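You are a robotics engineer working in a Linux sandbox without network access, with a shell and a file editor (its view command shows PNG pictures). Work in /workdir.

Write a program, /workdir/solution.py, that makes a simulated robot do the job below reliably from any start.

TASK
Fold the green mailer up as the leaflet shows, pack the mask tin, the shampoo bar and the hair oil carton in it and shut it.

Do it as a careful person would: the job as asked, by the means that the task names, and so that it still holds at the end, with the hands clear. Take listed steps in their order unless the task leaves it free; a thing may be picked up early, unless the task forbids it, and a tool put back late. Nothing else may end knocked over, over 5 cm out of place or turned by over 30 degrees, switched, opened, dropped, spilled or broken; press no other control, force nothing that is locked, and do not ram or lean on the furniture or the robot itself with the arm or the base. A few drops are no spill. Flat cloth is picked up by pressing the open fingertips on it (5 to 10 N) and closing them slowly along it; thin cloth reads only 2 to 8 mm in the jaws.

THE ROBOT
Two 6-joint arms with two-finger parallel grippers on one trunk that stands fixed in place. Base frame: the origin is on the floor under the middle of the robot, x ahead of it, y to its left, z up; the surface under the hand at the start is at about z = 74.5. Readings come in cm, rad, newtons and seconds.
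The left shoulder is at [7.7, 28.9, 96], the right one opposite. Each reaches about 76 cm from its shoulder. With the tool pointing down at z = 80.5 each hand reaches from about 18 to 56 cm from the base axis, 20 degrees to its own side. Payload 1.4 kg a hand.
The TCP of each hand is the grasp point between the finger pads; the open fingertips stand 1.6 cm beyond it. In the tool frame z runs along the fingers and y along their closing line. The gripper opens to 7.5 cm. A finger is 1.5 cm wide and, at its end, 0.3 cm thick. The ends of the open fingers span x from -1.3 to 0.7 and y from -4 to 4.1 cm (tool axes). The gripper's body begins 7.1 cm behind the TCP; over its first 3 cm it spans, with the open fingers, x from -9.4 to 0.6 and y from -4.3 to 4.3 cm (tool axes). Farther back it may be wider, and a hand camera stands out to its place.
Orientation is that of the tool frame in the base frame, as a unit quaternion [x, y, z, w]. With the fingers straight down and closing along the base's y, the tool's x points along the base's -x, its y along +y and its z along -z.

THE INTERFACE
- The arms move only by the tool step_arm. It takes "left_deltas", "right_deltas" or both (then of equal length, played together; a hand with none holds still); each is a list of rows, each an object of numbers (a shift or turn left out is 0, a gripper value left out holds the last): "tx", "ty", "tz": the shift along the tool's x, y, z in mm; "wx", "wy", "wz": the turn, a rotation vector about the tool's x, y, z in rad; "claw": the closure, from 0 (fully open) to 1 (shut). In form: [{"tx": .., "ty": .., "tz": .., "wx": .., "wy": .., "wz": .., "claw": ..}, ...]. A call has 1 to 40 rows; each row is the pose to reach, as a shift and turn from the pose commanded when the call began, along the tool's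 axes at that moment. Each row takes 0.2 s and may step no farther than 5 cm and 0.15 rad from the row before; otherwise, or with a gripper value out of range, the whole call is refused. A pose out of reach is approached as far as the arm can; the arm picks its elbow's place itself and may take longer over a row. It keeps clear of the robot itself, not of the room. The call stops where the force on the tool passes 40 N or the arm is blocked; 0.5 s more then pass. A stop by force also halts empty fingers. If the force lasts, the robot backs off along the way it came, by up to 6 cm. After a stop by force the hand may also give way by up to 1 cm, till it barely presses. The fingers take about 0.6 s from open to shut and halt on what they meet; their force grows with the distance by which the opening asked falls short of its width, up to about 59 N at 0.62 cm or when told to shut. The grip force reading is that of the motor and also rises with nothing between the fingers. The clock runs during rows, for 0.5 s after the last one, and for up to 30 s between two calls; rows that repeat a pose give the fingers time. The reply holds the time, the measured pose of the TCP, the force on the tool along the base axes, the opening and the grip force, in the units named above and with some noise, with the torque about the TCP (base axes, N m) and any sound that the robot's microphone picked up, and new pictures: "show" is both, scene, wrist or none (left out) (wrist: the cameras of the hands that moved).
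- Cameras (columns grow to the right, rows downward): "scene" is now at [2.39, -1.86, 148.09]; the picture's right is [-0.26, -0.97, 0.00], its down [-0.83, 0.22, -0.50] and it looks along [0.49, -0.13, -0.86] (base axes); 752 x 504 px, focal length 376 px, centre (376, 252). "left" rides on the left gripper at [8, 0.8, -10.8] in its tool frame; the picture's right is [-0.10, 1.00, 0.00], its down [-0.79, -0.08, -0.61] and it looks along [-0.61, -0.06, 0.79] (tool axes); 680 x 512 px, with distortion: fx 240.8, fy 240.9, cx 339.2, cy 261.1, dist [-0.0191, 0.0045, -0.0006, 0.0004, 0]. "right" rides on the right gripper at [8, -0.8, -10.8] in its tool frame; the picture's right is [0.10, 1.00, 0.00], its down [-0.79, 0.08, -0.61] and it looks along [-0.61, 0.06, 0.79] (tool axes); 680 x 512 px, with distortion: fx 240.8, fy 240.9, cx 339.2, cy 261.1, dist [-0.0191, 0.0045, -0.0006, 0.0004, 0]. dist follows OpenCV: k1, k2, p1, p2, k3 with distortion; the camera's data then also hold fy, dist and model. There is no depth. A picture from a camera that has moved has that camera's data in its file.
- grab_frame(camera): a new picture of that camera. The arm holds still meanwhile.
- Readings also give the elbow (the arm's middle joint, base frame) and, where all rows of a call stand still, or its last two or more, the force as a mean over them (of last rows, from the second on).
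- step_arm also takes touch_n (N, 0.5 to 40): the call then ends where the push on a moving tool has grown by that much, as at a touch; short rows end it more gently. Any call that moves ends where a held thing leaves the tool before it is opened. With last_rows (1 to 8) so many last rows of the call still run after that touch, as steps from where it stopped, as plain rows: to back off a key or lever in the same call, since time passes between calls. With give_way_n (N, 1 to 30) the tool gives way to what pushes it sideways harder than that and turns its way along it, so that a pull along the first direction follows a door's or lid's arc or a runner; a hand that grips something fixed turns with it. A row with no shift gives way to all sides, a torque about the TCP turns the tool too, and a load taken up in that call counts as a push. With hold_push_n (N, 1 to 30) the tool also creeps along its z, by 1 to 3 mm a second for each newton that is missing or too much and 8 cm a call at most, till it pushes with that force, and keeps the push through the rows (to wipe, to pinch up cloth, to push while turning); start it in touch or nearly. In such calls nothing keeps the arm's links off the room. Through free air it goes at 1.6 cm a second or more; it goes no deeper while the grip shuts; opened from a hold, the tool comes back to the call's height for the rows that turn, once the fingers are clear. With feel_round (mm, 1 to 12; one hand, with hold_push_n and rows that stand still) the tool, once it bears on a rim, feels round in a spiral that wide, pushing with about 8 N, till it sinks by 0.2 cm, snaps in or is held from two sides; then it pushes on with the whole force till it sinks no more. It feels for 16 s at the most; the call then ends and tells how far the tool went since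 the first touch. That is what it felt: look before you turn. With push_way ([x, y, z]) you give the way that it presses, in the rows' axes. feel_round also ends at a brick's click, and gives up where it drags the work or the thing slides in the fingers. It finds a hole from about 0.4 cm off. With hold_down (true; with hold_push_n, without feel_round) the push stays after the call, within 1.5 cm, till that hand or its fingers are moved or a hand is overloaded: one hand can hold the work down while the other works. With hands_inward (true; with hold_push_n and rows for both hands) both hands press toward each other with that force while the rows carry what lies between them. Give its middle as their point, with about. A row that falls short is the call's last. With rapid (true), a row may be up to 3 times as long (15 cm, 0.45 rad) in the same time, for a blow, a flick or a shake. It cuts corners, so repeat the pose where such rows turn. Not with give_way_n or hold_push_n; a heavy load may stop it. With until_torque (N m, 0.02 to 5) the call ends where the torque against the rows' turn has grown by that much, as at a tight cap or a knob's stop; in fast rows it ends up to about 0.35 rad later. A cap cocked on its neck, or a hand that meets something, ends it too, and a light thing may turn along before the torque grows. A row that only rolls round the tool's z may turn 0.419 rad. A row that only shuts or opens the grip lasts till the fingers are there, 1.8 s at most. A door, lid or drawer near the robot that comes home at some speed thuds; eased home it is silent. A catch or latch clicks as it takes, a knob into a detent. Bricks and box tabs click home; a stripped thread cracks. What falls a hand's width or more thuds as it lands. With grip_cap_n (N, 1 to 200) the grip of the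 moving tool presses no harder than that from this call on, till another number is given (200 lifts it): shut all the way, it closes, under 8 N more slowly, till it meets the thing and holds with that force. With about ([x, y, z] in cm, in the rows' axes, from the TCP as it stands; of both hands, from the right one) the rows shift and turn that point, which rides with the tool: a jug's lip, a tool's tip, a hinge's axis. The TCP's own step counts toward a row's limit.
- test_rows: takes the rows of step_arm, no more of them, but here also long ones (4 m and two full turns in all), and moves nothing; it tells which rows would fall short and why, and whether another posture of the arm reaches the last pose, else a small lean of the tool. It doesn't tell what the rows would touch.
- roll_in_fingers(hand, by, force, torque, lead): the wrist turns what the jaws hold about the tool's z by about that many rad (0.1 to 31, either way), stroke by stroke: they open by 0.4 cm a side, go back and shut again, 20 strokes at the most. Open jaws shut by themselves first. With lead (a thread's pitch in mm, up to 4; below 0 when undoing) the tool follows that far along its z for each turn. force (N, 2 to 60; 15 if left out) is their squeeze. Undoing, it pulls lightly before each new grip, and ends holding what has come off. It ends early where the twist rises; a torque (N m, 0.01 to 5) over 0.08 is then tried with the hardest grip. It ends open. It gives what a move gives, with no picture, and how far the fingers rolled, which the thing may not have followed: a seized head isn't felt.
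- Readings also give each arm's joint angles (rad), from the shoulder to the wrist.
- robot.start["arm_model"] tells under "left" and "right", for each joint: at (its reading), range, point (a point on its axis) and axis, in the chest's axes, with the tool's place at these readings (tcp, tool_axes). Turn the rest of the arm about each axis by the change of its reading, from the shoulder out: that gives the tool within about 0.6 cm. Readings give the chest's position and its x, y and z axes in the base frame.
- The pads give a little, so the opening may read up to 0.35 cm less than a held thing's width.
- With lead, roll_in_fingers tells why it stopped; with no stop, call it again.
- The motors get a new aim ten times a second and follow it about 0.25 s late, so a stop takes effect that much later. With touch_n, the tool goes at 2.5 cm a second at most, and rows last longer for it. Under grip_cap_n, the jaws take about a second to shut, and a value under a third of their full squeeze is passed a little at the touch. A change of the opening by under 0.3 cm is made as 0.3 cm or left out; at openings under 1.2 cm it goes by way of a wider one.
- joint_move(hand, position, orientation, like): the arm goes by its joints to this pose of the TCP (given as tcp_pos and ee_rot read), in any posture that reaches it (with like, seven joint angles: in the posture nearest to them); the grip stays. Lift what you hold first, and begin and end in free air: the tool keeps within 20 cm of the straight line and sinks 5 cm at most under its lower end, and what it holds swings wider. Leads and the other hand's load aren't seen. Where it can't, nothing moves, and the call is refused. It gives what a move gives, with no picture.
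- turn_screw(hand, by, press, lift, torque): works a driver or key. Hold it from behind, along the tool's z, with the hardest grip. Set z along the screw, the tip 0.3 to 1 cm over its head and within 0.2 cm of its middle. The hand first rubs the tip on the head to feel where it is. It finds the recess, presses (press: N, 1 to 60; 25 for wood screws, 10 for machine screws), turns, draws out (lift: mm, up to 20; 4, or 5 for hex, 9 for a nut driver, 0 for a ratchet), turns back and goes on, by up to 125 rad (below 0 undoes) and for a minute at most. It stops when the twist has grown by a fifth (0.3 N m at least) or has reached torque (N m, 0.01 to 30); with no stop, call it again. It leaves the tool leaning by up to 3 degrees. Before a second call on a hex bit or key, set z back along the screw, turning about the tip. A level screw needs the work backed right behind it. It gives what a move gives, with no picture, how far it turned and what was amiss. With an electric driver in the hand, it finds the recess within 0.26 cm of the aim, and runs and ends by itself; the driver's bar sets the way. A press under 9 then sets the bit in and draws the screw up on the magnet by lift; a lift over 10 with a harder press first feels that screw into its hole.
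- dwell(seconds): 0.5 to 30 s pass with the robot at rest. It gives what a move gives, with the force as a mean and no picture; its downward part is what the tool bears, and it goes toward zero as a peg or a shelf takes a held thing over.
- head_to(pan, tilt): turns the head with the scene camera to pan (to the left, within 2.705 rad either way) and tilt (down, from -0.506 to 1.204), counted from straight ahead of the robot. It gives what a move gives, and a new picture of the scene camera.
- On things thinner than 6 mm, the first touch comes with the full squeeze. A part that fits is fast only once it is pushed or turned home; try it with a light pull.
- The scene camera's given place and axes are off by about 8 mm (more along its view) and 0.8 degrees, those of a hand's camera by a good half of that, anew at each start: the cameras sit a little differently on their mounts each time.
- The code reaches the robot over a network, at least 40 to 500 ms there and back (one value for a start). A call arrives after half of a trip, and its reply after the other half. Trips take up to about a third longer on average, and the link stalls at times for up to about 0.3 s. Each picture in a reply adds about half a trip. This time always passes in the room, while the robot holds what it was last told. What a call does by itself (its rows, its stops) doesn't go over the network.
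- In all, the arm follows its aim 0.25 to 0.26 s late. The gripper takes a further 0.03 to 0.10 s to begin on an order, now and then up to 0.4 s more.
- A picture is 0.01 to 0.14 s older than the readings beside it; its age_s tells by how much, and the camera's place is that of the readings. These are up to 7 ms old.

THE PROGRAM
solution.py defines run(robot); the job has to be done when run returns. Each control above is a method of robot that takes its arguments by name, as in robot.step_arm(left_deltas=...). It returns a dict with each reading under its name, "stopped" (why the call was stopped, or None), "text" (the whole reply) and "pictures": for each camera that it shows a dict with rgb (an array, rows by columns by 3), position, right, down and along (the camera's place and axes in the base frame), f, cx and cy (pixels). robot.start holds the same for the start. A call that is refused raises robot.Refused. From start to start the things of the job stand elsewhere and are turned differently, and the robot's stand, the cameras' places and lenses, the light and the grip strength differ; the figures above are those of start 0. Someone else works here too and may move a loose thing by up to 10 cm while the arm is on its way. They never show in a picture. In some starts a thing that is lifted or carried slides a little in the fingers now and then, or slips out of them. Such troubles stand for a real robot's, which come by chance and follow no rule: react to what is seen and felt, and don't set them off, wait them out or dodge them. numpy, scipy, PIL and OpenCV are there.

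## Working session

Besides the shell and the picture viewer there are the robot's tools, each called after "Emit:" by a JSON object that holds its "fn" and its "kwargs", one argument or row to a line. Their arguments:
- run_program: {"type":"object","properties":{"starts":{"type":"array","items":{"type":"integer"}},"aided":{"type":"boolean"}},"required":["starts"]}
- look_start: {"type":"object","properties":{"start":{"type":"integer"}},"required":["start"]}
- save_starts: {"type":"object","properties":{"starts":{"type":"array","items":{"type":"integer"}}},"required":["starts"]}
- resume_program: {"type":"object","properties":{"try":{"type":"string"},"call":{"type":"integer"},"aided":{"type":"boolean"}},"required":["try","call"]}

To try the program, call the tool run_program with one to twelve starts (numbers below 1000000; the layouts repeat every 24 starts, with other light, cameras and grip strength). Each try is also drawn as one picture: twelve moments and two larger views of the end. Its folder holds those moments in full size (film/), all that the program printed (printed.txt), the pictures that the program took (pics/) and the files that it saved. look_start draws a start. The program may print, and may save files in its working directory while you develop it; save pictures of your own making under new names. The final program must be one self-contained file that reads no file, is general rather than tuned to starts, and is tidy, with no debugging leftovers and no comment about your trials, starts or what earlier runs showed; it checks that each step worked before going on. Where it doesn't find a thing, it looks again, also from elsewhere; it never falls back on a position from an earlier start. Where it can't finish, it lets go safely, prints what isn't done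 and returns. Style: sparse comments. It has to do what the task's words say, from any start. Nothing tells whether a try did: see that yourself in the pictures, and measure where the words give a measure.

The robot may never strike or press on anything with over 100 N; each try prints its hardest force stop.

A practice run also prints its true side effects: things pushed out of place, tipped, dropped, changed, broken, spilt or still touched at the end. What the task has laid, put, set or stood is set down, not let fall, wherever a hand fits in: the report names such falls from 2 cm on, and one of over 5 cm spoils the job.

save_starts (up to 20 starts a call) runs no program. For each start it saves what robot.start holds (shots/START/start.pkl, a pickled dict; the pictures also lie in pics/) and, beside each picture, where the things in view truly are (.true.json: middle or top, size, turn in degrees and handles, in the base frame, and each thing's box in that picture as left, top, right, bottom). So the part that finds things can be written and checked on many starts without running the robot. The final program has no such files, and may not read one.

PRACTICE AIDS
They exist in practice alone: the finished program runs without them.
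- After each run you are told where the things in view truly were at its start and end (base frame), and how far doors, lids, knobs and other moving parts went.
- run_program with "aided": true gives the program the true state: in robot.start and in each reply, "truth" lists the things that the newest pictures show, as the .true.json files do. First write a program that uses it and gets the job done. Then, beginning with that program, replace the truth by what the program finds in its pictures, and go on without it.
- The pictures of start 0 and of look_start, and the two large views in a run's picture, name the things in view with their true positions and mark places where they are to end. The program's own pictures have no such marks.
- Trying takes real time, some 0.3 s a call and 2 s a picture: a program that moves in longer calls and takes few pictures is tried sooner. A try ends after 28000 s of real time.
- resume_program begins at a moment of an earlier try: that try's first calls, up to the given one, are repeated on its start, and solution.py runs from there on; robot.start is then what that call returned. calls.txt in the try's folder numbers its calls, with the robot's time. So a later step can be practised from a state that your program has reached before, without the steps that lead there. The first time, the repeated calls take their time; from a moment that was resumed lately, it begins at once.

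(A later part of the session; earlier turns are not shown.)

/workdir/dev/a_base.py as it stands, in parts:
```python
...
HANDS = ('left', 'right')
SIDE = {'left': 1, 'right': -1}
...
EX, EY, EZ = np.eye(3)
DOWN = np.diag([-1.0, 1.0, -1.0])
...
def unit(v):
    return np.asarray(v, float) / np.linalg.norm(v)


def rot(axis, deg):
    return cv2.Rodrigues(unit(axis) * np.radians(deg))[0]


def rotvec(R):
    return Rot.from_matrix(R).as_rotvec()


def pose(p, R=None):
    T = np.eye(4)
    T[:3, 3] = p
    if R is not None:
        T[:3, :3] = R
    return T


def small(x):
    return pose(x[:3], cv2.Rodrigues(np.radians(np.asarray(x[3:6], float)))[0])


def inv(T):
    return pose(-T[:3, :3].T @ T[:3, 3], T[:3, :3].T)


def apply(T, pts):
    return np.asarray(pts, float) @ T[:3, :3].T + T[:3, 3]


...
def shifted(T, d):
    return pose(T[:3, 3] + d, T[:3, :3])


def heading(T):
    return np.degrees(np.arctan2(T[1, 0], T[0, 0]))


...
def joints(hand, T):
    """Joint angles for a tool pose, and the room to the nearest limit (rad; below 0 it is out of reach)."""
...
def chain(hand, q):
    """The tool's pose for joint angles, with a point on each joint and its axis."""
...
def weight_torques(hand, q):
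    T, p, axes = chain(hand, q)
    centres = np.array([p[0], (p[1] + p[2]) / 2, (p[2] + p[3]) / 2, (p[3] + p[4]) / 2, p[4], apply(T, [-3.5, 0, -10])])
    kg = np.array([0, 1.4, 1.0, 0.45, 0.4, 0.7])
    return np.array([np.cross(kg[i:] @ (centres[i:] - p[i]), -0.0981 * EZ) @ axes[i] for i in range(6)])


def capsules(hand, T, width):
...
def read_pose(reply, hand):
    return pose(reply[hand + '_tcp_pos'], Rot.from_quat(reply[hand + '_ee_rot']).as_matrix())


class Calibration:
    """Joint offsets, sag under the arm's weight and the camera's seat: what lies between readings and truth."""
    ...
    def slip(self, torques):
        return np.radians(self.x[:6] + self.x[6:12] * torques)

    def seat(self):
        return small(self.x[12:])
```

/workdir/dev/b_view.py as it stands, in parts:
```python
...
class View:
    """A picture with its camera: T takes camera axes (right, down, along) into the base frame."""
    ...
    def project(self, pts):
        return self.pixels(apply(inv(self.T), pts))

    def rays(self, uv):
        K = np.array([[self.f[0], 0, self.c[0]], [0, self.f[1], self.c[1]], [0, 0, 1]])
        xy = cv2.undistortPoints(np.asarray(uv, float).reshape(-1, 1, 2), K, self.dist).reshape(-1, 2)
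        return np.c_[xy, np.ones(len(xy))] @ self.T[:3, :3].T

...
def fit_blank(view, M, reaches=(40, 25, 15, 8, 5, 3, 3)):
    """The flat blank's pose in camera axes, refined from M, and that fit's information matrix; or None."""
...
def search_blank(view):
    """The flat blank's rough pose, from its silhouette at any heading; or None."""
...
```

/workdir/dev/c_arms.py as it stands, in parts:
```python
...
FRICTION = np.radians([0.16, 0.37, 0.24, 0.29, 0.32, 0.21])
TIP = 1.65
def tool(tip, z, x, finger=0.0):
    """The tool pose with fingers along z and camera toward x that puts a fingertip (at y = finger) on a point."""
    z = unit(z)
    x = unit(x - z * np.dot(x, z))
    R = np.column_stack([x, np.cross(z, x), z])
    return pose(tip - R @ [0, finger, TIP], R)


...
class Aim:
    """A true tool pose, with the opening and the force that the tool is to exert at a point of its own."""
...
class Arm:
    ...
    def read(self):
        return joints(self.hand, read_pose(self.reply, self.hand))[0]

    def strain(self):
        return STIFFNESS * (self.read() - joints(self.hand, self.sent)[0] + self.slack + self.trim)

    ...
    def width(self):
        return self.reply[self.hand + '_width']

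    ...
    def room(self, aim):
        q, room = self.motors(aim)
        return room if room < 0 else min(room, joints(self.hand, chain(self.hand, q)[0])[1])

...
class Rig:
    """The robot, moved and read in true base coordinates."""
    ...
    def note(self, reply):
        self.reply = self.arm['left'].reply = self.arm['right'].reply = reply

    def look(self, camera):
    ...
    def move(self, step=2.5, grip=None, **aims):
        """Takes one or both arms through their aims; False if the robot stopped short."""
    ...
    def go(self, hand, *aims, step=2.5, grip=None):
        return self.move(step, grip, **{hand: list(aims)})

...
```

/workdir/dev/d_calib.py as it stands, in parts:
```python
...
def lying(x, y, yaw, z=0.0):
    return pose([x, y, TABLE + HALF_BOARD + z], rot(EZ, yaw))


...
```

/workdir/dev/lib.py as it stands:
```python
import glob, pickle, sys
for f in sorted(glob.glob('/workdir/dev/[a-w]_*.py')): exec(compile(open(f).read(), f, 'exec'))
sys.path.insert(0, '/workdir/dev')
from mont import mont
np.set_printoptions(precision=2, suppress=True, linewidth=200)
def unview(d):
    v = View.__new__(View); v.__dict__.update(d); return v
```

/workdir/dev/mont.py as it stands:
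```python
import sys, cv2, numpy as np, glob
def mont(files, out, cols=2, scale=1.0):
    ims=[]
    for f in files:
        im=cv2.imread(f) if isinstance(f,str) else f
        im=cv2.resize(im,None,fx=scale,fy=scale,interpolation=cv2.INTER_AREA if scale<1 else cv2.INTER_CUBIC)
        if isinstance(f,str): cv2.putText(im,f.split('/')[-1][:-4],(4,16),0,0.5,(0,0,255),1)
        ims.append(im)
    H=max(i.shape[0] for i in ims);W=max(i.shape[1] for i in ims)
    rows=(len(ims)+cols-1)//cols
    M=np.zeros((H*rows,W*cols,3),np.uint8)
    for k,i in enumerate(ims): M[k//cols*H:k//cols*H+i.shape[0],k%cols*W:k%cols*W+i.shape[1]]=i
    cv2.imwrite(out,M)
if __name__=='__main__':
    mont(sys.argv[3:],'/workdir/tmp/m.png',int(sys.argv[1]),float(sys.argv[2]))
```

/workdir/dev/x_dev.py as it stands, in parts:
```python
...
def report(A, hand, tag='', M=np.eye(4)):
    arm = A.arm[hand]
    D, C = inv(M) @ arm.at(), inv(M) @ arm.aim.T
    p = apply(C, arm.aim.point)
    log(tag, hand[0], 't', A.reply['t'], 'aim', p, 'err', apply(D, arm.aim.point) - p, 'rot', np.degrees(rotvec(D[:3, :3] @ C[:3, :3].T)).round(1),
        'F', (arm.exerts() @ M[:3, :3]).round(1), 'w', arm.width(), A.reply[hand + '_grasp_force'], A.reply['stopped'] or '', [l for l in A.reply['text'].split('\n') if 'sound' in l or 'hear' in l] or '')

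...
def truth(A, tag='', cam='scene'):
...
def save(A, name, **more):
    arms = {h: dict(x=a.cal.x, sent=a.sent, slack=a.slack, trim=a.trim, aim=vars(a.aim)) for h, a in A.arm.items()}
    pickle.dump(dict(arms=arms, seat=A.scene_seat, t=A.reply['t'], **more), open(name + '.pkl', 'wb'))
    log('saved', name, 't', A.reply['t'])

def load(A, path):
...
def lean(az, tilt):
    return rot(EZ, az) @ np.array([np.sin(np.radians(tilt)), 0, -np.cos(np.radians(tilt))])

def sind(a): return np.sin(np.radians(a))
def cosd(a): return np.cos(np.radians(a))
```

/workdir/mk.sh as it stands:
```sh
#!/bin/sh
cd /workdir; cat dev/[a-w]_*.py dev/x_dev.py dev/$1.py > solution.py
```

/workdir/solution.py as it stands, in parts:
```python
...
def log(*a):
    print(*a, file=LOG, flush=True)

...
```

```bash
cd /workdir && tail -1 runs/018_start13/calls.txt
cat > dev/e1.py <<'E'

def run(robot):
    A = Rig(robot)
    M = load(A, '018_start13/front')['M']; R = M[:3, :3]; L = A.arm['left']
    A.go('left', Aim(shifted(L.aim.T, [0, 0, 0.5])), Aim(shifted(L.aim.T, [0, 8, 12])), step=1)
    H = lambda z, f=0: Aim(M @ tool(np.array([5, 2, z]), lean(185, 35), -EZ), 0, [0, 0, -f])
    A.go('right', H(12), H(1)); A.go('right', H(0.5, 18), step=0.5); report(A, 'right', 'hold', M); truth(A, '', 'left')
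    def P(y, z, tilt, F=(0, 0, 0), w=7.5):
        Q = rot(EX, tilt) @ rot(EY, -20) @ np.column_stack([-EX, EY, -EZ])
        return Aim(M @ pose(np.array([-7, y + 0.25, z + 0.45]) - Q @ [0, -w / 2, TIP], Q), w, R @ F, [0, -w / 2, TIP])
    def arc(th, f=3.5):
        return P(-5.65 - 5 * cosd(th), 5 * sind(th), 25 if th < 100 else 15, f * np.array([0, sind(th), cosd(th)]))
    A.go('left', P(-13, 9, 25), P(-13, 1, 25)); 
    for top in (75, 90, 110, 130, 150):
        A.go('left', *[arc(th) for th in np.arange(20, top + 1, 5)], step=1); report(A, 'left', '', M); truth(A, f'at {top}', 'left')
        if top in (90, 130):
            A.note(robot.dwell(seconds=20)); truth(A, 'held 20 s', 'left')
        A.go('left', *[arc(th, 0) for th in np.arange(top, 19, -10)], step=1); truth(A, 'off', 'left')
        A.note(robot.dwell(seconds=10)); truth(A, '10 s', 'left')
    A.note(robot.dwell(seconds=30)); truth(A, '30 s', 'left')
    A.note(robot.dwell(seconds=30)); truth(A, '30 s', 'left')
    A.go('left', P(-12, 10, 15))
    save(A, 'front', M=M)
E
./mk.sh e1
```

```text
113 185.9 s grab_frame
```

Emit:
{"fn": "resume_program", "kwargs": {
  "try": "018_start13",
  "call": 113,
  "aided": true
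}}

```text
start 13: the program ran to its end; ended at 415 s after 44 calls; force stops 0; side effects: mailer is still touched; picture: runs/019_start13/film.png
truly, at the start (base frame, cm): green mailer middle [38.9, -7.1, 74.6], turned -90.0 degrees; mask tin middle [38.2, -43.1, 75.7], turned 57.0 degrees; green mailer inside top [39.3, -7.1, 74.8], turned -90.0 degrees; shampoo bar middle [55.9, 18.4, 75.5], turned -15.0 degrees; hair oil carton middle [60.5, 10.7, 75.6], turned 95.0 degrees; green mailer right front ear middle [30.2, -19.0, 74.6], turned to -0.0 degrees (shut 90.0, open 0.0); green mailer right outer wall middle [38.8, -20.1, 74.6], turned to -0.0 degrees (shut 90.0, open 0.0); green mailer front wall middle [30.1, -7.0, 74.6], turned to 0.0 degrees (shut 90.0, open 0.0); green mailer right wall top middle [38.8, -23.6, 74.6], turned to 0.0 degrees (shut 90.0, open 0.0); green mailer right inner wall middle [38.7, -27.0, 74.6], turned to 0.0 degrees (shut 90.0, open 0.0); green mailer right back ear middle [47.5, -19.2, 74.6], turned to 0.0 degrees (shut 90.0, open 0.0); green mailer back wall middle [47.7, -7.2, 74.6], turned to -0.0 degrees (shut 90.0, open 0.0); green mailer left front ear middle [30.4, 5.0, 74.6], turned to -0.0 degrees (shut 90.0, open 0.0); green mailer left outer wall middle [39.0, 5.9, 74.6], turned to -0.0 degrees (shut 90.0, open 0.0); green mailer right lid wing middle [56.3, -18.3, 74.6], turned to 0.0 degrees (shut 90.0, open 0.0); green mailer left wall top middle [39.1, 9.4, 74.6], turned to 0.0 degrees (shut 90.0, open 0.0)
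truly, at the end (base frame, cm): green mailer middle [42.6, -2.7, 74.6], turned -102.0 degrees; mask tin middle [38.2, -43.1, 75.7], turned 57.0 degrees; green mailer inside top [43.0, -2.8, 74.8], turned -102.0 degrees; shampoo bar middle [55.9, 18.4, 75.5], turned -15.0 degrees; hair oil carton middle [60.6, 11.3, 75.6], turned 88.0 degrees; green mailer right outer wall middle [39.9, -15.4, 74.7], turned to 0.2 degrees (shut 90.0, open 0.0); green mailer right back ear middle [48.6, -16.2, 74.7], turned to 0.3 degrees (shut 90.0, open 0.0); green mailer back wall middle [51.2, -4.5, 74.6], turned to 0.0 degrees (shut 90.0, open 0.0); green mailer right wall top middle [39.2, -18.8, 74.7], turned to -0.1 degrees (shut 90.0, open 0.0); green mailer right front ear middle [32.2, -12.8, 76.5], turned to -0.0 degrees (shut 90.0, open 0.0); green mailer front wall middle [34.7, -1.0, 76.5], turned to 37.0 degrees (shut 90.0, open 0.0); green mailer left front ear middle [37.2, 10.7, 76.5], turned to -0.0 degrees (shut 90.0, open 0.0); green mailer right inner wall middle [38.5, -22.2, 74.7], turned to -0.1 degrees (shut 90.0, open 0.0); green mailer right lid wing middle [57.4, -17.1, 74.7], turned to 0.1 degrees (shut 90.0, open 0.0); green mailer lid middle [59.7, -6.4, 74.7], turned to -0.0 degrees (shut 90.0, open 0.0); green mailer left outer wall middle [45.3, 10.0, 74.7], turned to 0.0 degrees (shut 90.0, open 0.0)
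truly, parts that move: green mailer right front ear turns from 90 (shut) to 0 (open) degrees: -0 at the start, -0 to -0 on the way, -0 at the end; green mailer right outer wall turns from 90 (shut) to 0 (open) degrees: -0 at the start, -0 to 0.9 on the way, 0.2 at the end; green mailer front wall turns from 90 (shut) to 0 (open) degrees: 0 at the start, 0 to 66.2 on the way, 37 at the end; green mailer right wall top turns from 90 (shut) to 0 (open) degrees: 0 at the start, -0.1 to 0 on the way, -0.1 at the end; green mailer right inner wall turns from 90 (shut) to 0 (open) degrees: 0 at the start, -0.1 to 0 on the way, -0.1 at the end; green mailer right back ear turns from 90 (shut) to 0 (open) degrees: 0 at the start, 0 to 0.4 on the way, 0.3 at the end; green mailer back wall turns from 90 (shut) to 0 (open) degrees: -0 at the start, -0.6 to -0 on the way, 0 at the end; green mailer left front ear turns from 90 (shut) to 0 (open) degrees: -0 at the start, -0 to -0 on the way, -0 at the end
```

```bash
cd /workdir && ./lg
```

```text
hold r t 201.8 aim [5.  2.  0.5] err [-0.13 -0.33  0.08] rot [-0.6  0.1  0.4] F [ -0.3   0.9 -18. ] w 0.0 41.1  
     (41.0, -3.1, 74.6, -93.0, 0) FW=26 LOW=1
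 l t 208.9 aim [-7.   -6.69  5.28] err [-0.49 -0.1  -0.25] rot [-0.   0.6  0.2] F [-0.1  2.3  3.1] w 7.48 1.6  
    at 75 (41.9, -2.8, 74.6, -98.0, 0) FW=64
    off FW=33
    10 s FW=33
 l t 227.8 aim [-7.   -5.4   5.45] err [-0.41 -0.25 -0.27] rot [-0.4  0.5  0.2] F [-0.1  3.   1.5] w 7.48 1.2  
    at 90 (42.5, -2.7, 74.6, -102.0, 0) FW=66
    held 20 s (42.6, -2.7, 74.6, -102.0, 0) FW=66
    off FW=37
    10 s FW=37
 l t 269.2 aim [-7.   -3.69  5.15] err [0.2 2.3 0.5] rot [ 4.9 -0.4  0.8] F [-0.2 -0.   0.5] w 7.45 0.1  
    at 110 FW=37
    off FW=37
    10 s FW=37
 l t 291.1 aim [-7.   -2.19  4.28] err [-0.2   1.62  0.04] rot [3.5 0.2 0.6] F [-0.2 -0.4  0.9] w 7.45 0.1  
    at 130 FW=37
    held 20 s FW=37
    off FW=37
    10 s FW=37
 l t 335.2 aim [-7.   -1.07  2.95] err [-0.37  0.71 -0.58] rot [1.4 0.7 0.6] F [-0.3 -0.4  0.8] w 7.45 0.0  
    at 150 FW=37
    off FW=37
    10 s FW=37
    30 s FW=37
    30 s FW=37
saved front t 415.0
```

```bash
cd /workdir
python3 - <<'E'
import cv2,glob,numpy as np
ims=[]
for s,h in ((13,'left'),(13,'right'),(5,'left'),(7,'right')):
    im=cv2.imread(f'/workdir/shots/{s}/pics/000_{h}.png')
    ims.append(cv2.resize(im[190:400,190:490],None,fx=2.4,fy=2.4,interpolation=cv2.INTER_CUBIC))
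cv2.imwrite('/workdir/tmp/m.png',np.vstack([np.hstack(ims[:2]),np.hstack(ims[2:])]))
E
grep calib -A2 runs/007_start13/log.txt
```

```text
calib [37.85 -7.71 74.7 ] -91.64527253387571 [1.73 1.16 0.73 2.06 2.08 1.47 0.73 2.08 0.71 0.94 0.89 1.3  1.09 1.57 1.09 1.33 0.72 1.1 ] 
 [ 0.91 -0.86 -0.21  0.59 -0.4  -2.12  0.    0.08  0.05  0.52  0.47  0.2  -0.48 -0.3   0.57  0.06  0.12  0.25] 
 [-0.82 -0.79  0.56  2.65  1.26  0.58 -0.    0.04  0.06  0.47  0.62  0.21  0.09 -0.13  0.37  0.21  0.12  0.06]
```

View /workdir/tmp/m.png

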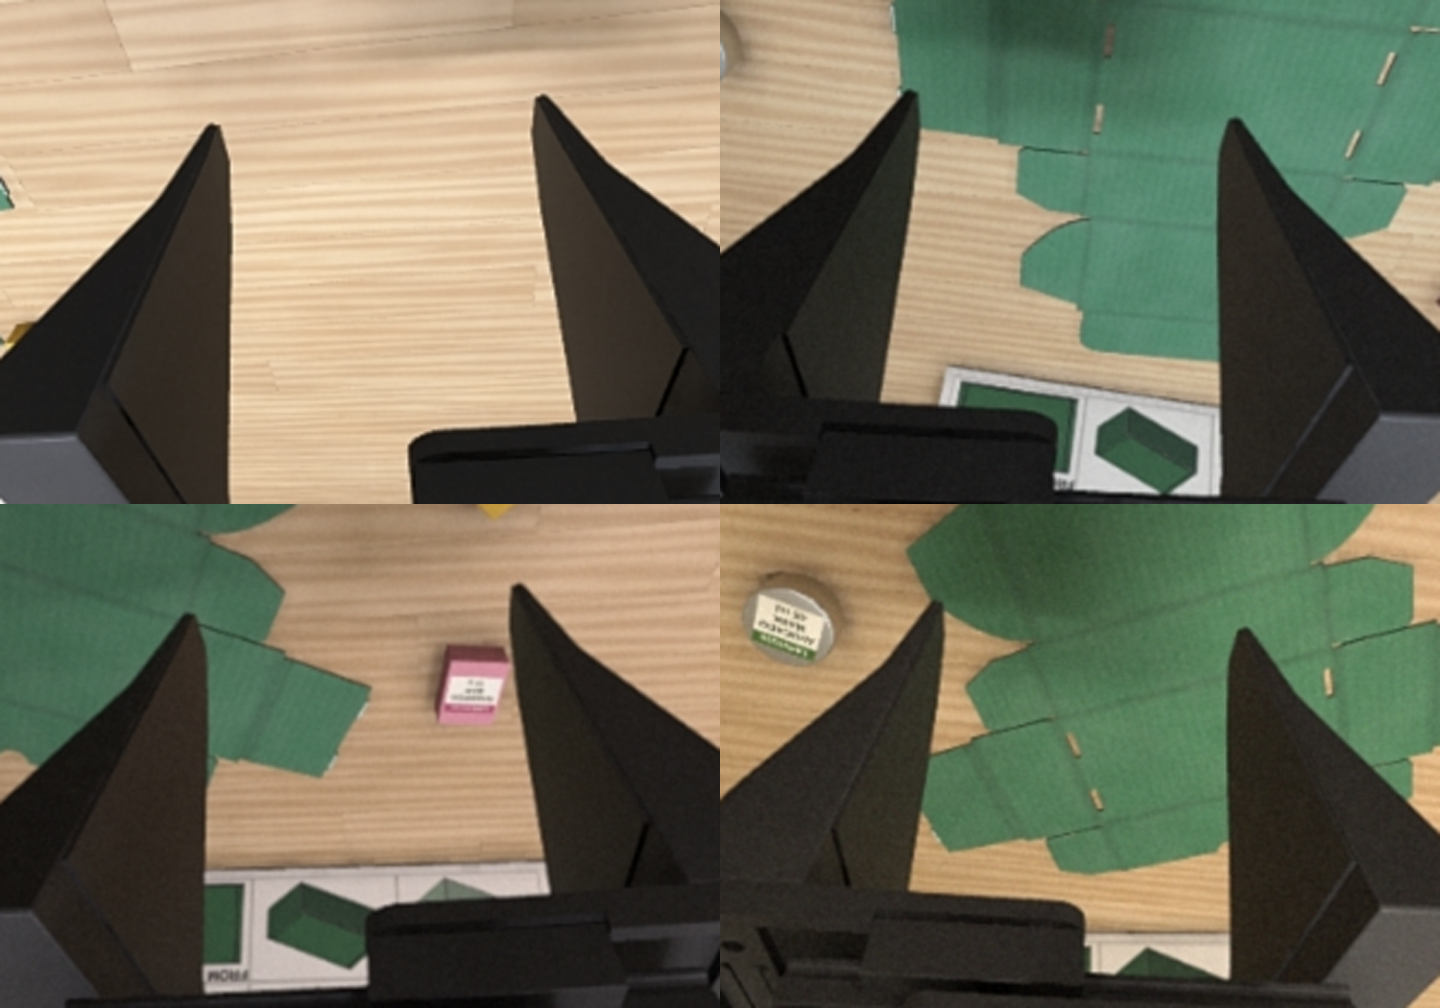

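```bash
cd /workdir && cat >> dev/d_calib.py <<'E'


def fingertip_pixels(light, guess):
    """The end of each dark finger near its guessed pixel, in a picture of brightness."""
    found = []
    for u, v in np.round(guess).astype(int):
        patch = cv2.resize(light[v - 30:v + 40, u - 35:u + 35].astype(np.float32), None, fx=6, fy=6, interpolation=cv2.INTER_CUBIC)
        dark, bright = np.percentile(patch, 5), np.median(patch[:120])
        for _ in range(2):
            _, labels = cv2.connectedComponents((patch < (dark + bright) / 2).astype(np.uint8))
            rows, cols = np.nonzero(labels == np.bincount(labels[-1], labels[-1] > 0).argmax())
            top, col = rows.min(), cols[rows < rows.min() + 9].mean()
            bright = np.median(patch[max(0, top - 30):max(1, top - 10), max(0, int(col) - 20):int(col) + 20])
        found.append([u - 35 + (col + 0.5) / 6 - 0.5, v - 30 + top / 6 - 0.5])
    return np.array(found)
E
cat > tmp/f.py <<'E'
exec(open('dev/lib.py').read())
out={h:[] for h in HANDS}
for s in range(24):
    st=pickle.load(open(f'shots/{s}/start.pkl','rb'))
    for h in HANDS:
        v=View(st['pictures'][h]); mount=inv(read_pose(st,h))@v.given; v.T=mount
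        w=st[h+'_width']
        g=v.project([[0.55,-w/2-.12,1.65],[0.55,w/2+.12,1.65]])
        p=fingertip_pixels(v.rgb.max(2),g)
        d=v.rays(p); d/=np.linalg.norm(d,axis=1,keepdims=True)
        o=mount[:3,3]
        # points on the rays that are level in z, x and w+0.24 apart
        t=np.linalg.lstsq(np.c_[-d[0],d[1]],[0,w+.24,0],rcond=None)[0]
        P=o+d*t[:,None]
        t1=((np.array([-1,1])*(w/2+.12)-o[1])/d[:,1]).mean()
        out[h].append(np.r_[o,(p-g).ravel(),np.linalg.norm(p[1]-p[0])/np.linalg.norm(g[1]-g[0]),P.mean(0),w,v.f[0],v.c])
        if s==13: print(h,out[h][-1])
for h in HANDS:
    a=np.array(out[h]); print(h,'\n',a.mean(0),'\n',np.median(a,0),'\n',a.std(0))
    print(a[:,7].round(3))
E
python3 tmp/f.py
```

```text
left [  8.03   0.85 -10.8    3.6    2.36  12.8    1.01   1.07   0.92   0.5    0.78   7.51 240.8  339.2  261.1 ]
right [  7.98  -0.82 -10.8   -7.14  -0.2   -0.09   0.5    1.05   0.91  -0.24   1.     7.51 240.8  339.2  261.1 ]
left 
 [  8.     0.77 -10.8   -2.87  -1.88   1.89  -0.34   1.04   0.85   0.     1.25   7.5  240.8  339.2  261.1 ] 
 [  8.01   0.75 -10.8   -0.58  -0.84   1.01  -0.29   1.03   0.68  -0.02   1.41   7.5  240.8  339.2  261.1 ] 
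 [0.06 0.06 0.02 6.7  8.29 5.06 5.75 0.06 0.56 0.26 0.58 0.01 0.   0.   0.  ]
[1.02 1.01 1.03 1.03 1.05 1.07 1.04 0.99 1.04 1.16 0.99 1.03 0.98 1.07 1.02 0.99 0.97 1.03 1.02 1.08 0.97 1.04 1.02 1.23]
right 
 [  7.97  -0.78 -10.8   -1.21  -3.29   0.83   0.63   1.02   0.75  -0.01   1.46   7.5  240.8  339.2  261.1 ] 
 [  7.98  -0.78 -10.8   -2.4   -1.04   0.12   1.34   1.01   0.66  -0.09   1.5    7.5  240.8  339.2  261.1 ] 
 [ 0.03  0.03  0.01  9.98 10.17  5.23  4.46  0.08  0.55  0.36  0.87  0.01  0.    0.    0.  ]
[1.05 0.95 1.05 1.   1.02 1.04 1.03 1.   1.32 0.96 0.98 1.04 1.01 1.05 0.99 1.03 0.98 0.99 1.13 0.99 1.03 1.03 0.84 0.99]
```

```bash
cd /workdir && cat runs/015_start13/pics/099_left.json | head -c 900; echo; cat >> dev/lib.py <<'E'
import json
def pic(path):
    d = json.load(open(path + '.json')); d['rgb'] = cv2.imread(path + '.png')[..., ::-1]
    return d
E

```

```text
{"position": [28.35, 8.45, 87.41], "right": [0.9534, -0.1187, 0.2774], "down": [-0.2638, -0.7743, 0.5753], "along": [0.1465, -0.6217, -0.7695], "f": 240.8, "cx": 339.2, "cy": 261.1, "fy": 240.9, "dist": [-0.0191, 0.0045, -0.0006, 0.0004, 0], "model": "radial", "age_s": 0.1}
```

```bash
cd /workdir && cat > tmp/g.py <<'E'
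exec(open('dev/lib.py').read())
d=pickle.load(open('runs/013_start13/moved.pkl','rb')); M=d['M']
cal=Calibration('left'); cal.x=d['cal']['left']
st=pickle.load(open('shots/13/start.pkl','rb')); mount=inv(read_pose(st,'left'))@View(st['pictures']['left']).given
for n in ('085','093','099','101'):
    v=View(pic(f'runs/015_start13/pics/{n}_left'))
    read=v.given@inv(mount); q=joints('left',read)[0]
    T=chain('left',q+cal.slip(weight_torques('left',q)))[0]
    v.T=T@mount@cal.seat()
    f=fit_blank(v,M,(15,8,5,3,3))
    tip=np.array([0,-1.55,TIP])
    print(n,'model tip',apply(inv(M)@T,tip), 'vision tip', None if f is None else apply(inv(f[0])@inv(mount@cal.seat()),tip))
    v.T=mount@cal.seat()
    g=v.project([[0.55,-1.55-.12,1.65],[0.55,1.55+.12,1.65]]); print('   predicted px',g.ravel(),'found',fingertip_pixels(v.rgb.max(2),g+[[-12,0],[12,0]]).ravel())
E
python3 tmp/g.py
```

```text
085 model tip [ -3.   -13.05   0.58] vision tip [ -3.37 -13.07   0.3 ]
   predicted px [316.75 240.2  374.47 235.16] found [334.08 212.   376.1  232.5 ]
093 model tip [ -2.99 -12.91   0.26] vision tip [ -3.31 -12.98  -0.11]
   predicted px [316.75 240.2  374.47 235.16] found [333.41 211.67 370.39 228.  ]
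099 model tip [ -2.96 -11.68   0.3 ] vision tip None
   predicted px [316.75 240.2  374.47 235.16] found [317.5  233.17 370.5  228.  ]
101 model tip [ -2.97 -11.65   0.49] vision tip None
   predicted px [316.75 240.2  374.47 235.16] found [316.99 229.83 369.57 229.17]
```

```bash
cd /workdir && tail -32 runs/006_start2/solution.py; python3 - <<'E'
import pickle
L=pickle.load(open('/workdir/runs/006_start2/log.pkl','rb'))
print(len(L), type(L[0]), [type(x) for x in L[0]] if not isinstance(L[0],dict) else L[0].keys())
E
```

```text
        path = self.line(hand, goals, step)
        worst = min(joints(hand, T)[1] for T in path)
        if worst < 0:
            print('out of reach', hand, worst)
        return self.play({hand: path}, None if claw is None else {hand: claw}, **kw)

    def report(self, hand, tag=''):
        D = self.at(hand)
        print(tag, hand, 't', self.last['t'], 'cmd', self.cmd[hand][:3, 3].round(2), 'err', (D[:3, 3] - self.cmd[hand][:3, 3]).round(2),
              'rot', np.degrees(Rot.from_matrix(D[:3, :3] @ self.cmd[hand][:3, :3].T).as_rotvec()).round(1), 'F', self.last[hand + '_wrist_force'], 'w', self.last[hand + '_width'])
import pickle
def run(robot):
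    A = Arms(robot)
    log = []
    def snap(h):
        r = robot.grab_frame(camera=h)
        log.append((h, A.last, r['pictures'][h]))
    rng = np.random.default_rng(0)
    m = [t for t in robot.start['truth'] if t['name'] == 'green mailer'][0]
    print(m)
    A.last = robot.head_to(pan=0, tilt=1.05)
    A.play({h: A.line(h, [pose([30, 38 * SIDE[h], 95], DOWN)]) for h in HANDS})
    log.append(('scene', A.last, robot.grab_frame(camera='scene')['pictures']['scene']))
    for h in HANDS:
        s = SIDE[h]
        n = 0
        while n < 22:
            T = pose([rng.uniform(32, 54), s * rng.uniform(-10, 22), rng.uniform(79, 90)], rot(EZ, -s * rng.uniform(-50, 120)) @ rot(EY, rng.uniform(-45, 15)) @ rot(EX, rng.uniform(-25, 25)) @ DOWN)
            if min(joints(h, P)[1] for P in A.line(h, [T])) < 0.08: continue
            A.go(h, T, claw=1); A.report(h); snap(h); n += 1
        A.go(h, pose([36, 20 * s, 92], DOWN), pose([30, 38 * s, 95], DOWN))
    pickle.dump(log, open('log.pkl', 'wb'))
45 <class 'tuple'> [<class 'str'>, <class 'dict'>, <class 'dict'>]
```

```bash
cd /workdir && cat > dev/e1.py <<'E'

def run(robot):
    A = Rig(robot)
    A.note(A.robot.head_to(pan=0, tilt=1.05))
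    A.move(**{h: Aim(pose([30, 34 * SIDE[h], 95], DOWN), 7.5) for h in HANDS})
    sv = A.look('scene')
    M = search_blank(sv); Cs = fit_blank(sv, M, (8, 5, 3, 3))[0]
    rng = np.random.default_rng(0); S = []
    for h in HANDS:
        s = SIDE[h]; k = 0; arm = A.arm[h]
        while k < 30:
            T = pose([rng.uniform(29, 56), s * rng.uniform(-10, 22), rng.uniform(81, 88)], rot(EZ, -s * rng.uniform(-40, 120)) @ rot(EY, rng.uniform(-45, 25)) @ rot(EX, rng.uniform(-40, 40)) @ DOWN)
            way = arm.way([T], 2.5)
            if min(arm.room(P) for P in way) < 0.1: continue
            if min(min(c[0][:, 0].min(), c[1][:, 0].min()) for c in [[x[:-1] for x in capsules(h, P.T, 7.5)] for P in way]) < 19: continue
            ok = A.go(h, T); v = A.look(h); f = fit_blank(v, M)
            if f and ok: S.append(dict(hand=h, read=v.read, given=v.given, fit=f, slack=arm.slack.copy(), strain=arm.strain(), light=v.rgb.max(2)[170:330, 220:460], width=arm.width())); k += 1
            else: log('no fit')
        A.go(h, pose([36, 20 * s, 92], DOWN), pose([30, 34 * s, 95], DOWN))
    pickle.dump((S, M, sv.given, Cs), open('views.pkl', 'wb'))
    save(A, 'raw')
E
./mk.sh e1
```

```text
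(no output)
```

Emit:
{"fn": "run_program", "kwargs": {
  "starts": [13],
  "aided": true
}}

```text
start 13: the program ran to its end; ended at 254 s after 129 calls; force stops 0; side effects: none; picture: runs/020_start13/film.png
truly, at the start (base frame, cm): green mailer middle [38.9, -7.1, 74.6], turned -90.0 degrees; mask tin middle [38.2, -43.1, 75.7], turned 57.0 degrees; green mailer inside top [39.3, -7.1, 74.8], turned -90.0 degrees; shampoo bar middle [55.9, 18.4, 75.5], turned -15.0 degrees; hair oil carton middle [60.5, 10.7, 75.6], turned 95.0 degrees; green mailer right front ear middle [30.2, -19.0, 74.6], turned to -0.0 degrees (shut 90.0, open 0.0); green mailer right outer wall middle [38.8, -20.1, 74.6], turned to -0.0 degrees (shut 90.0, open 0.0); green mailer front wall middle [30.1, -7.0, 74.6], turned to 0.0 degrees (shut 90.0, open 0.0); green mailer right wall top middle [38.8, -23.6, 74.6], turned to 0.0 degrees (shut 90.0, open 0.0); green mailer right inner wall middle [38.7, -27.0, 74.6], turned to 0.0 degrees (shut 90.0, open 0.0); green mailer right back ear middle [47.5, -19.2, 74.6], turned to 0.0 degrees (shut 90.0, open 0.0); green mailer back wall middle [47.7, -7.2, 74.6], turned to -0.0 degrees (shut 90.0, open 0.0); green mailer left front ear middle [30.4, 5.0, 74.6], turned to -0.0 degrees (shut 90.0, open 0.0); green mailer left outer wall middle [39.0, 5.9, 74.6], turned to -0.0 degrees (shut 90.0, open 0.0); green mailer right lid wing middle [56.3, -18.3, 74.6], turned to 0.0 degrees (shut 90.0, open 0.0); green mailer left wall top middle [39.1, 9.4, 74.6], turned to 0.0 degrees (shut 90.0, open 0.0)
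truly, at the end (base frame, cm): green mailer middle [38.9, -7.1, 74.6], turned -90.0 degrees; mask tin middle [38.2, -43.1, 75.7], turned 57.0 degrees; green mailer inside top [39.3, -7.1, 74.8], turned -90.0 degrees; shampoo bar middle [55.9, 18.4, 75.5], turned -15.0 degrees; hair oil carton middle [60.5, 10.7, 75.6], turned 95.0 degrees; green mailer right inner wall middle [38.7, -27.0, 74.6], turned to 0.0 degrees (shut 90.0, open 0.0); green mailer right wall top middle [38.8, -23.6, 74.6], turned to 0.0 degrees (shut 90.0, open 0.0); green mailer right front ear middle [30.2, -19.0, 74.6], turned to -0.0 degrees (shut 90.0, open 0.0); green mailer right outer wall middle [38.8, -20.1, 74.6], turned to -0.0 degrees (shut 90.0, open 0.0); green mailer right back ear middle [47.5, -19.2, 74.6], turned to 0.0 degrees (shut 90.0, open 0.0); green mailer left inner wall middle [39.1, 12.8, 74.6], turned to 0.0 degrees (shut 90.0, open 0.0); green mailer left wall top middle [39.1, 9.4, 74.6], turned to 0.0 degrees (shut 90.0, open 0.0); green mailer front wall middle [30.1, -7.0, 74.6], turned to 0.0 degrees (shut 90.0, open 0.0); green mailer left front ear middle [30.4, 5.0, 74.6], turned to -0.0 degrees (shut 90.0, open 0.0); green mailer left outer wall middle [39.0, 5.9, 74.6], turned to -0.0 degrees (shut 90.0, open 0.0); green mailer right lid wing middle [56.3, -18.3, 74.6], turned to 0.0 degrees (shut 90.0, open 0.0)
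truly, parts that move: green mailer right front ear turns from 90 (shut) to 0 (open) degrees: -0 at the start, -0 to -0 on the way, -0 at the end; green mailer right outer wall turns from 90 (shut) to 0 (open) degrees: -0 at the start, -0 to -0 on the way, -0 at the end; green mailer front wall turns from 90 (shut) to 0 (open) degrees: 0 at the start, 0 to 0 on the way, 0 at the end; green mailer right wall top turns from 90 (shut) to 0 (open) degrees: 0 at the start, 0 to 0 on the way, 0 at the end; green mailer right inner wall turns from 90 (shut) to 0 (open) degrees: 0 at the start, 0 to 0 on the way, 0 at the end; green mailer right back ear turns from 90 (shut) to 0 (open) degrees: 0 at the start, 0 to 0 on the way, 0 at the end; green mailer back wall turns from 90 (shut) to 0 (open) degrees: -0 at the start, -0 to -0 on the way, -0 at the end; green mailer left front ear turns from 90 (shut) to 0 (open) degrees: -0 at the start, -0 to -0 on the way, -0 at the end
```

```bash
cd /workdir && ./lg | sort | uniq -c; tail -1 runs/020*/calls.txt
```

```text
      2 no fit
      1 saved raw t 254.1
129 254.1 s step_arm
```

```bash
cd /workdir && cat > tmp/c2.py <<'E'
exec(open('dev/lib.py').read())
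S,M,_,_=pickle.load(open('runs/020_start13/views.pkl','rb'))
Mt=lying(38.9,-7.1,-90.3)
print('rough',M[:3,3],heading(M))
# per arm, with the true blank: which joint-space terms explain the camera pose?
for h in HANDS:
    D=[s for s in S if s['hand']==h]
    mount=inv(D[0]['read'])@D[0]['given']
    Q=np.array([joints(h,s['read'])[0] for s in D]); G=np.array([weight_torques(h,q) for q in Q]); SL=np.array([s['slack']/FRICTION for s in D])
    W=[np.linalg.inv(np.linalg.cholesky(np.linalg.inv(s['fit'][1])*.3**2+np.diag([.03]*3+[.06]*3)**2)) for s in D]
    def feats(kind):
        F=[np.ones_like(Q),G]; sp=[[1,1,1,3,3,3],[.001,.1,.1,.6,.6,.3]]
        if 'slack' in kind: F.append(SL); sp.append([.5]*6)
        if 'sign' in kind: F.append(np.tanh(G/.03)); sp.append([.001,.001,.001,.5,.5,.5])
        if 'gain' in kind: F.append(Q-Q.mean(0)); sp.append([1]*6)
        if 'sin' in kind: F+= [np.sin(2*Q),np.cos(2*Q)]; sp+=[[.3]*6]*2
        return np.array(F),np.array(sp,float)
    for kind in ('','slack','sign','gain','sin','base','slack sign gain base'):
        F,sp=feats(kind); n=sp.size
        def errs(x):
            dq=np.radians((F*x[:n].reshape(-1,1,6)).sum(0)); out=[]
            for s,q,d in zip(D,Q,dq):
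                E=s['fit'][0]@inv(Mt)@small(x[n+6:])@chain(h,q+d)[0]@mount@small(x[n:n+6])
                out.append(np.r_[E[:3,3],np.degrees(rotvec(E[:3,:3]))])
            return np.array(out)
        bs=[.5]*6 if 'base' in kind else [.1,.1,.03,.01,.01,.2]
        def res(x): return np.r_[np.concatenate([w@e for w,e in zip(W,errs(x))]),x/np.r_[sp.ravel(),[.4]*3,[.4]*3,bs]]
        r=least_squares(res,np.zeros(n+12),loss='soft_l1',f_scale=3)
        print(h,kind.ljust(8),'cost',round(r.cost),'rms',np.sqrt((errs(r.x)**2).mean(0)))
        if kind in ('','slack sign gain base'): print(r.x.reshape(-1,6))
E
python3 tmp/c2.py
```

```text
rough [38.5  -7.   74.65] -90.00000000000001
left          cost 554 rms [0.07 0.11 0.07 0.17 0.16 0.14]
[[-1.05 -0.43  0.36  0.04 -0.83 -2.16]
 [ 0.    0.03  0.07  0.55  0.31  0.01]
 [-0.5  -0.18  0.57  0.03  0.2   0.34]
 [ 0.34  0.06 -0.02  0.1  -0.24 -0.52]]
left slack    cost 476 rms [0.07 0.09 0.06 0.17 0.15 0.13]
left sign     cost 536 rms [0.07 0.11 0.07 0.15 0.16 0.14]
left gain     cost 535 rms [0.07 0.11 0.07 0.17 0.15 0.13]
left sin      cost 530 rms [0.07 0.11 0.07 0.17 0.16 0.13]
left base     cost 284 rms [0.06 0.07 0.06 0.13 0.11 0.12]
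left slack sign gain base cost 156 rms [0.05 0.05 0.04 0.09 0.09 0.07]
[[-0.92  1.11 -0.52  0.39 -1.22 -2.01]
 [-0.   -0.02  0.16  0.03 -0.57 -0.01]
 [-0.13 -0.01  0.   -0.02 -0.05 -0.05]
 [-0.    0.   -0.    0.17  0.06  0.1 ]
 [ 0.05  0.48  0.2  -0.06 -0.36  0.06]
 [-0.48 -0.21  0.57 -0.04  0.2   0.33]
 [ 1.92  0.19 -0.2   0.14 -1.2  -0.39]]
right          cost 469 rms [0.1  0.09 0.07 0.15 0.16 0.12]
[[-0.55 -0.47  0.56  2.61  1.34  0.45]
 [ 0.    0.01  0.09  0.49  0.77  0.76]
 [ 0.21 -0.08  0.43  0.05  0.21  0.11]
 [ 1.15 -0.23 -0.08 -0.06 -0.02  0.92]]
right slack    cost 393 rms [0.07 0.08 0.07 0.16 0.15 0.13]
right sign     cost 453 rms [0.1  0.08 0.07 0.15 0.15 0.12]
right gain     cost 436 rms [0.09 0.07 0.07 0.15 0.16 0.13]
right sin      cost 425 rms [0.09 0.07 0.07 0.16 0.16 0.12]
right base     cost 294 rms [0.08 0.07 0.06 0.12 0.12 0.11]
right slack sign gain base cost 172 rms [0.06 0.06 0.04 0.1  0.08 0.09]
[[-0.14 -0.19 -0.11  3.63  0.81  0.6 ]
 [ 0.    0.01  0.06  0.03 -0.03 -0.  ]
 [-0.08 -0.04  0.04 -0.01 -0.08 -0.06]
 [ 0.   -0.   -0.    0.08  0.04  0.08]
 [-0.19  0.37  0.03 -0.38 -0.17  0.03]
 [ 0.18 -0.05  0.4   0.02  0.17  0.1 ]
 [ 2.18 -0.82 -0.72 -0.37 -0.57  0.56]]
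```

```bash
cd /workdir && cat > tmp/c2.py <<'E'
exec(open('dev/lib.py').read())
S,M,_,_=pickle.load(open('runs/020_start13/views.pkl','rb'))
Mt=lying(38.9,-7.1,-90.3)
def chain2(hand,q,dl):
    s=SIDE[hand]
    T,p,ax=chain(hand,q)
    d=dl[0]*unit(p[2]-p[1])+dl[1]*unit(p[3]-p[2])+dl[2]*unit(p[4]-p[3])+dl[3]*ax[1]
    return shifted(T,d)
for h in HANDS:
    D=[s for s in S if s['hand']==h]
    mount=inv(D[0]['read'])@D[0]['given']
    Q=np.array([joints(h,s['read'])[0] for s in D]); G=np.array([weight_torques(h,q) for q in Q]); SL=np.array([s['slack']/FRICTION for s in D])
    W=[np.linalg.inv(np.linalg.cholesky(np.linalg.inv(s['fit'][1])*.3**2+np.diag([.03]*3+[.06]*3)**2)) for s in D]
    GG=np.tanh(G/.05)
    F=np.array([np.ones_like(Q),G,SL*(1-GG**2),GG]); sp=np.array([[1,1,1,3,3,3],[.001,.1,.1,.6,.6,.3],[.3]*6,[.001,.001,.001,.3,.3,.3]]); n=sp.size
    for kind in ('','scale','links','base','scale links','scale links base'):
        def errs(x):
            dq=np.radians((F*x[:n].reshape(-1,1,6)).sum(0)); out=[]
            for s,q,d in zip(D,Q,dq):
                C=s['fit'][0].copy(); C[:3,3]*=1+x[n+16]/100
                E=C@inv(Mt)@small(x[n+6:n+12])@chain2(h,q+d,x[n+12:n+16])@mount@small(x[n:n+6])
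                out.append(np.r_[E[:3,3],np.degrees(rotvec(E[:3,:3]))])
            return np.array(out)
        bs=[.5]*6 if 'base' in kind else [.1,.1,.03,.01,.01,.2]
        def res(x): return np.r_[np.concatenate([w@e for w,e in zip(W,errs(x))]),x/np.r_[sp.ravel(),[.4]*3,[.4]*3,bs,[.5 if 'links' in kind else .001]*4,1 if 'scale' in kind else .001,1]]
        r=least_squares(res,np.zeros(n+18),loss='soft_l1',f_scale=3,x_scale='jac')
        print(h,kind.ljust(16),'cost',round(r.cost),'rms',np.sqrt((errs(r.x)**2).mean(0)), r.x[n+6:n+17])
        if kind in ('scale links',): print(r.x[:n+6].reshape(-1,6))
E
python3 tmp/c2.py
```

```text
left                  cost 458 rms [0.07 0.09 0.06 0.14 0.15 0.13] [ 0.35  0.13 -0.02  0.12 -0.28 -0.46  0.    0.   -0.    0.   -0.  ]
left scale            cost 456 rms [0.06 0.09 0.05 0.14 0.15 0.13] [ 0.35  0.09 -0.03  0.11 -0.28 -0.48  0.    0.   -0.    0.   -0.13]
left links            cost 453 rms [0.06 0.09 0.05 0.13 0.15 0.14] [ 0.32  0.1  -0.03  0.1  -0.3  -0.44  0.03  0.06 -0.06  0.05  0.  ]
left base             cost 168 rms [0.06 0.05 0.04 0.1  0.1  0.07] [ 1.89  0.24 -0.2   0.17 -1.17 -0.38  0.    0.   -0.    0.   -0.  ]
left scale links      cost 451 rms [0.06 0.09 0.05 0.13 0.14 0.13] [ 0.27  0.25 -0.02  0.08 -0.34 -0.31  0.21  0.18 -0.03  0.05  0.57]
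[[-0.86 -0.04  0.05  0.27 -0.88 -2.13]
 [ 0.    0.02  0.04  0.22  0.32  0.02]
 [-0.13  0.    0.   -0.04 -0.15 -0.02]
 [ 0.   -0.    0.    0.18  0.02  0.01]
 [-0.5  -0.29  0.55  0.04  0.2   0.34]]
left scale links base cost 161 rms [0.05 0.06 0.04 0.09 0.1  0.07] [ 1.88  0.23 -0.38  0.15 -1.19 -0.38  0.09 -0.01 -0.08 -0.01 -0.06]
right                  cost 411 rms [0.08 0.08 0.07 0.14 0.15 0.13] [ 1.15 -0.31 -0.12 -0.08 -0.03  0.87 -0.   -0.   -0.    0.    0.  ]
right scale            cost 390 rms [0.07 0.07 0.07 0.13 0.14 0.13] [ 1.17 -0.32 -0.06 -0.08 -0.03  0.86  0.    0.   -0.    0.    0.52]
right links            cost 396 rms [0.07 0.07 0.08 0.13 0.15 0.13] [ 1.26 -0.26 -0.08 -0.08 -0.03  0.92 -0.14 -0.07 -0.04  0.03  0.  ]
right base             cost 202 rms [0.06 0.07 0.04 0.08 0.1  0.09] [ 2.26 -0.8  -0.61 -0.37 -0.6   0.58 -0.   -0.   -0.   -0.    0.  ]
right scale links      cost 372 rms [0.06 0.07 0.07 0.13 0.14 0.14] [ 0.52 -0.91 -0.02 -0.1  -0.03  0.57  0.77  0.6   0.1   0.02  3.01]
[[-0.2  -0.64  0.62  3.43  1.29  0.44]
 [ 0.    0.03 -0.08  0.44  0.28  0.  ]
 [-0.07 -0.   -0.   -0.2  -0.14 -0.05]
 [-0.   -0.    0.    0.03  0.08  0.11]
 [ 0.22 -0.43  0.3   0.04  0.2   0.1 ]]
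right scale links base cost 186 rms [0.05 0.06 0.04 0.08 0.1  0.09] [ 2.19 -0.81 -0.84 -0.36 -0.57  0.57  0.1  -0.05 -0.13 -0.02  0.38]
```

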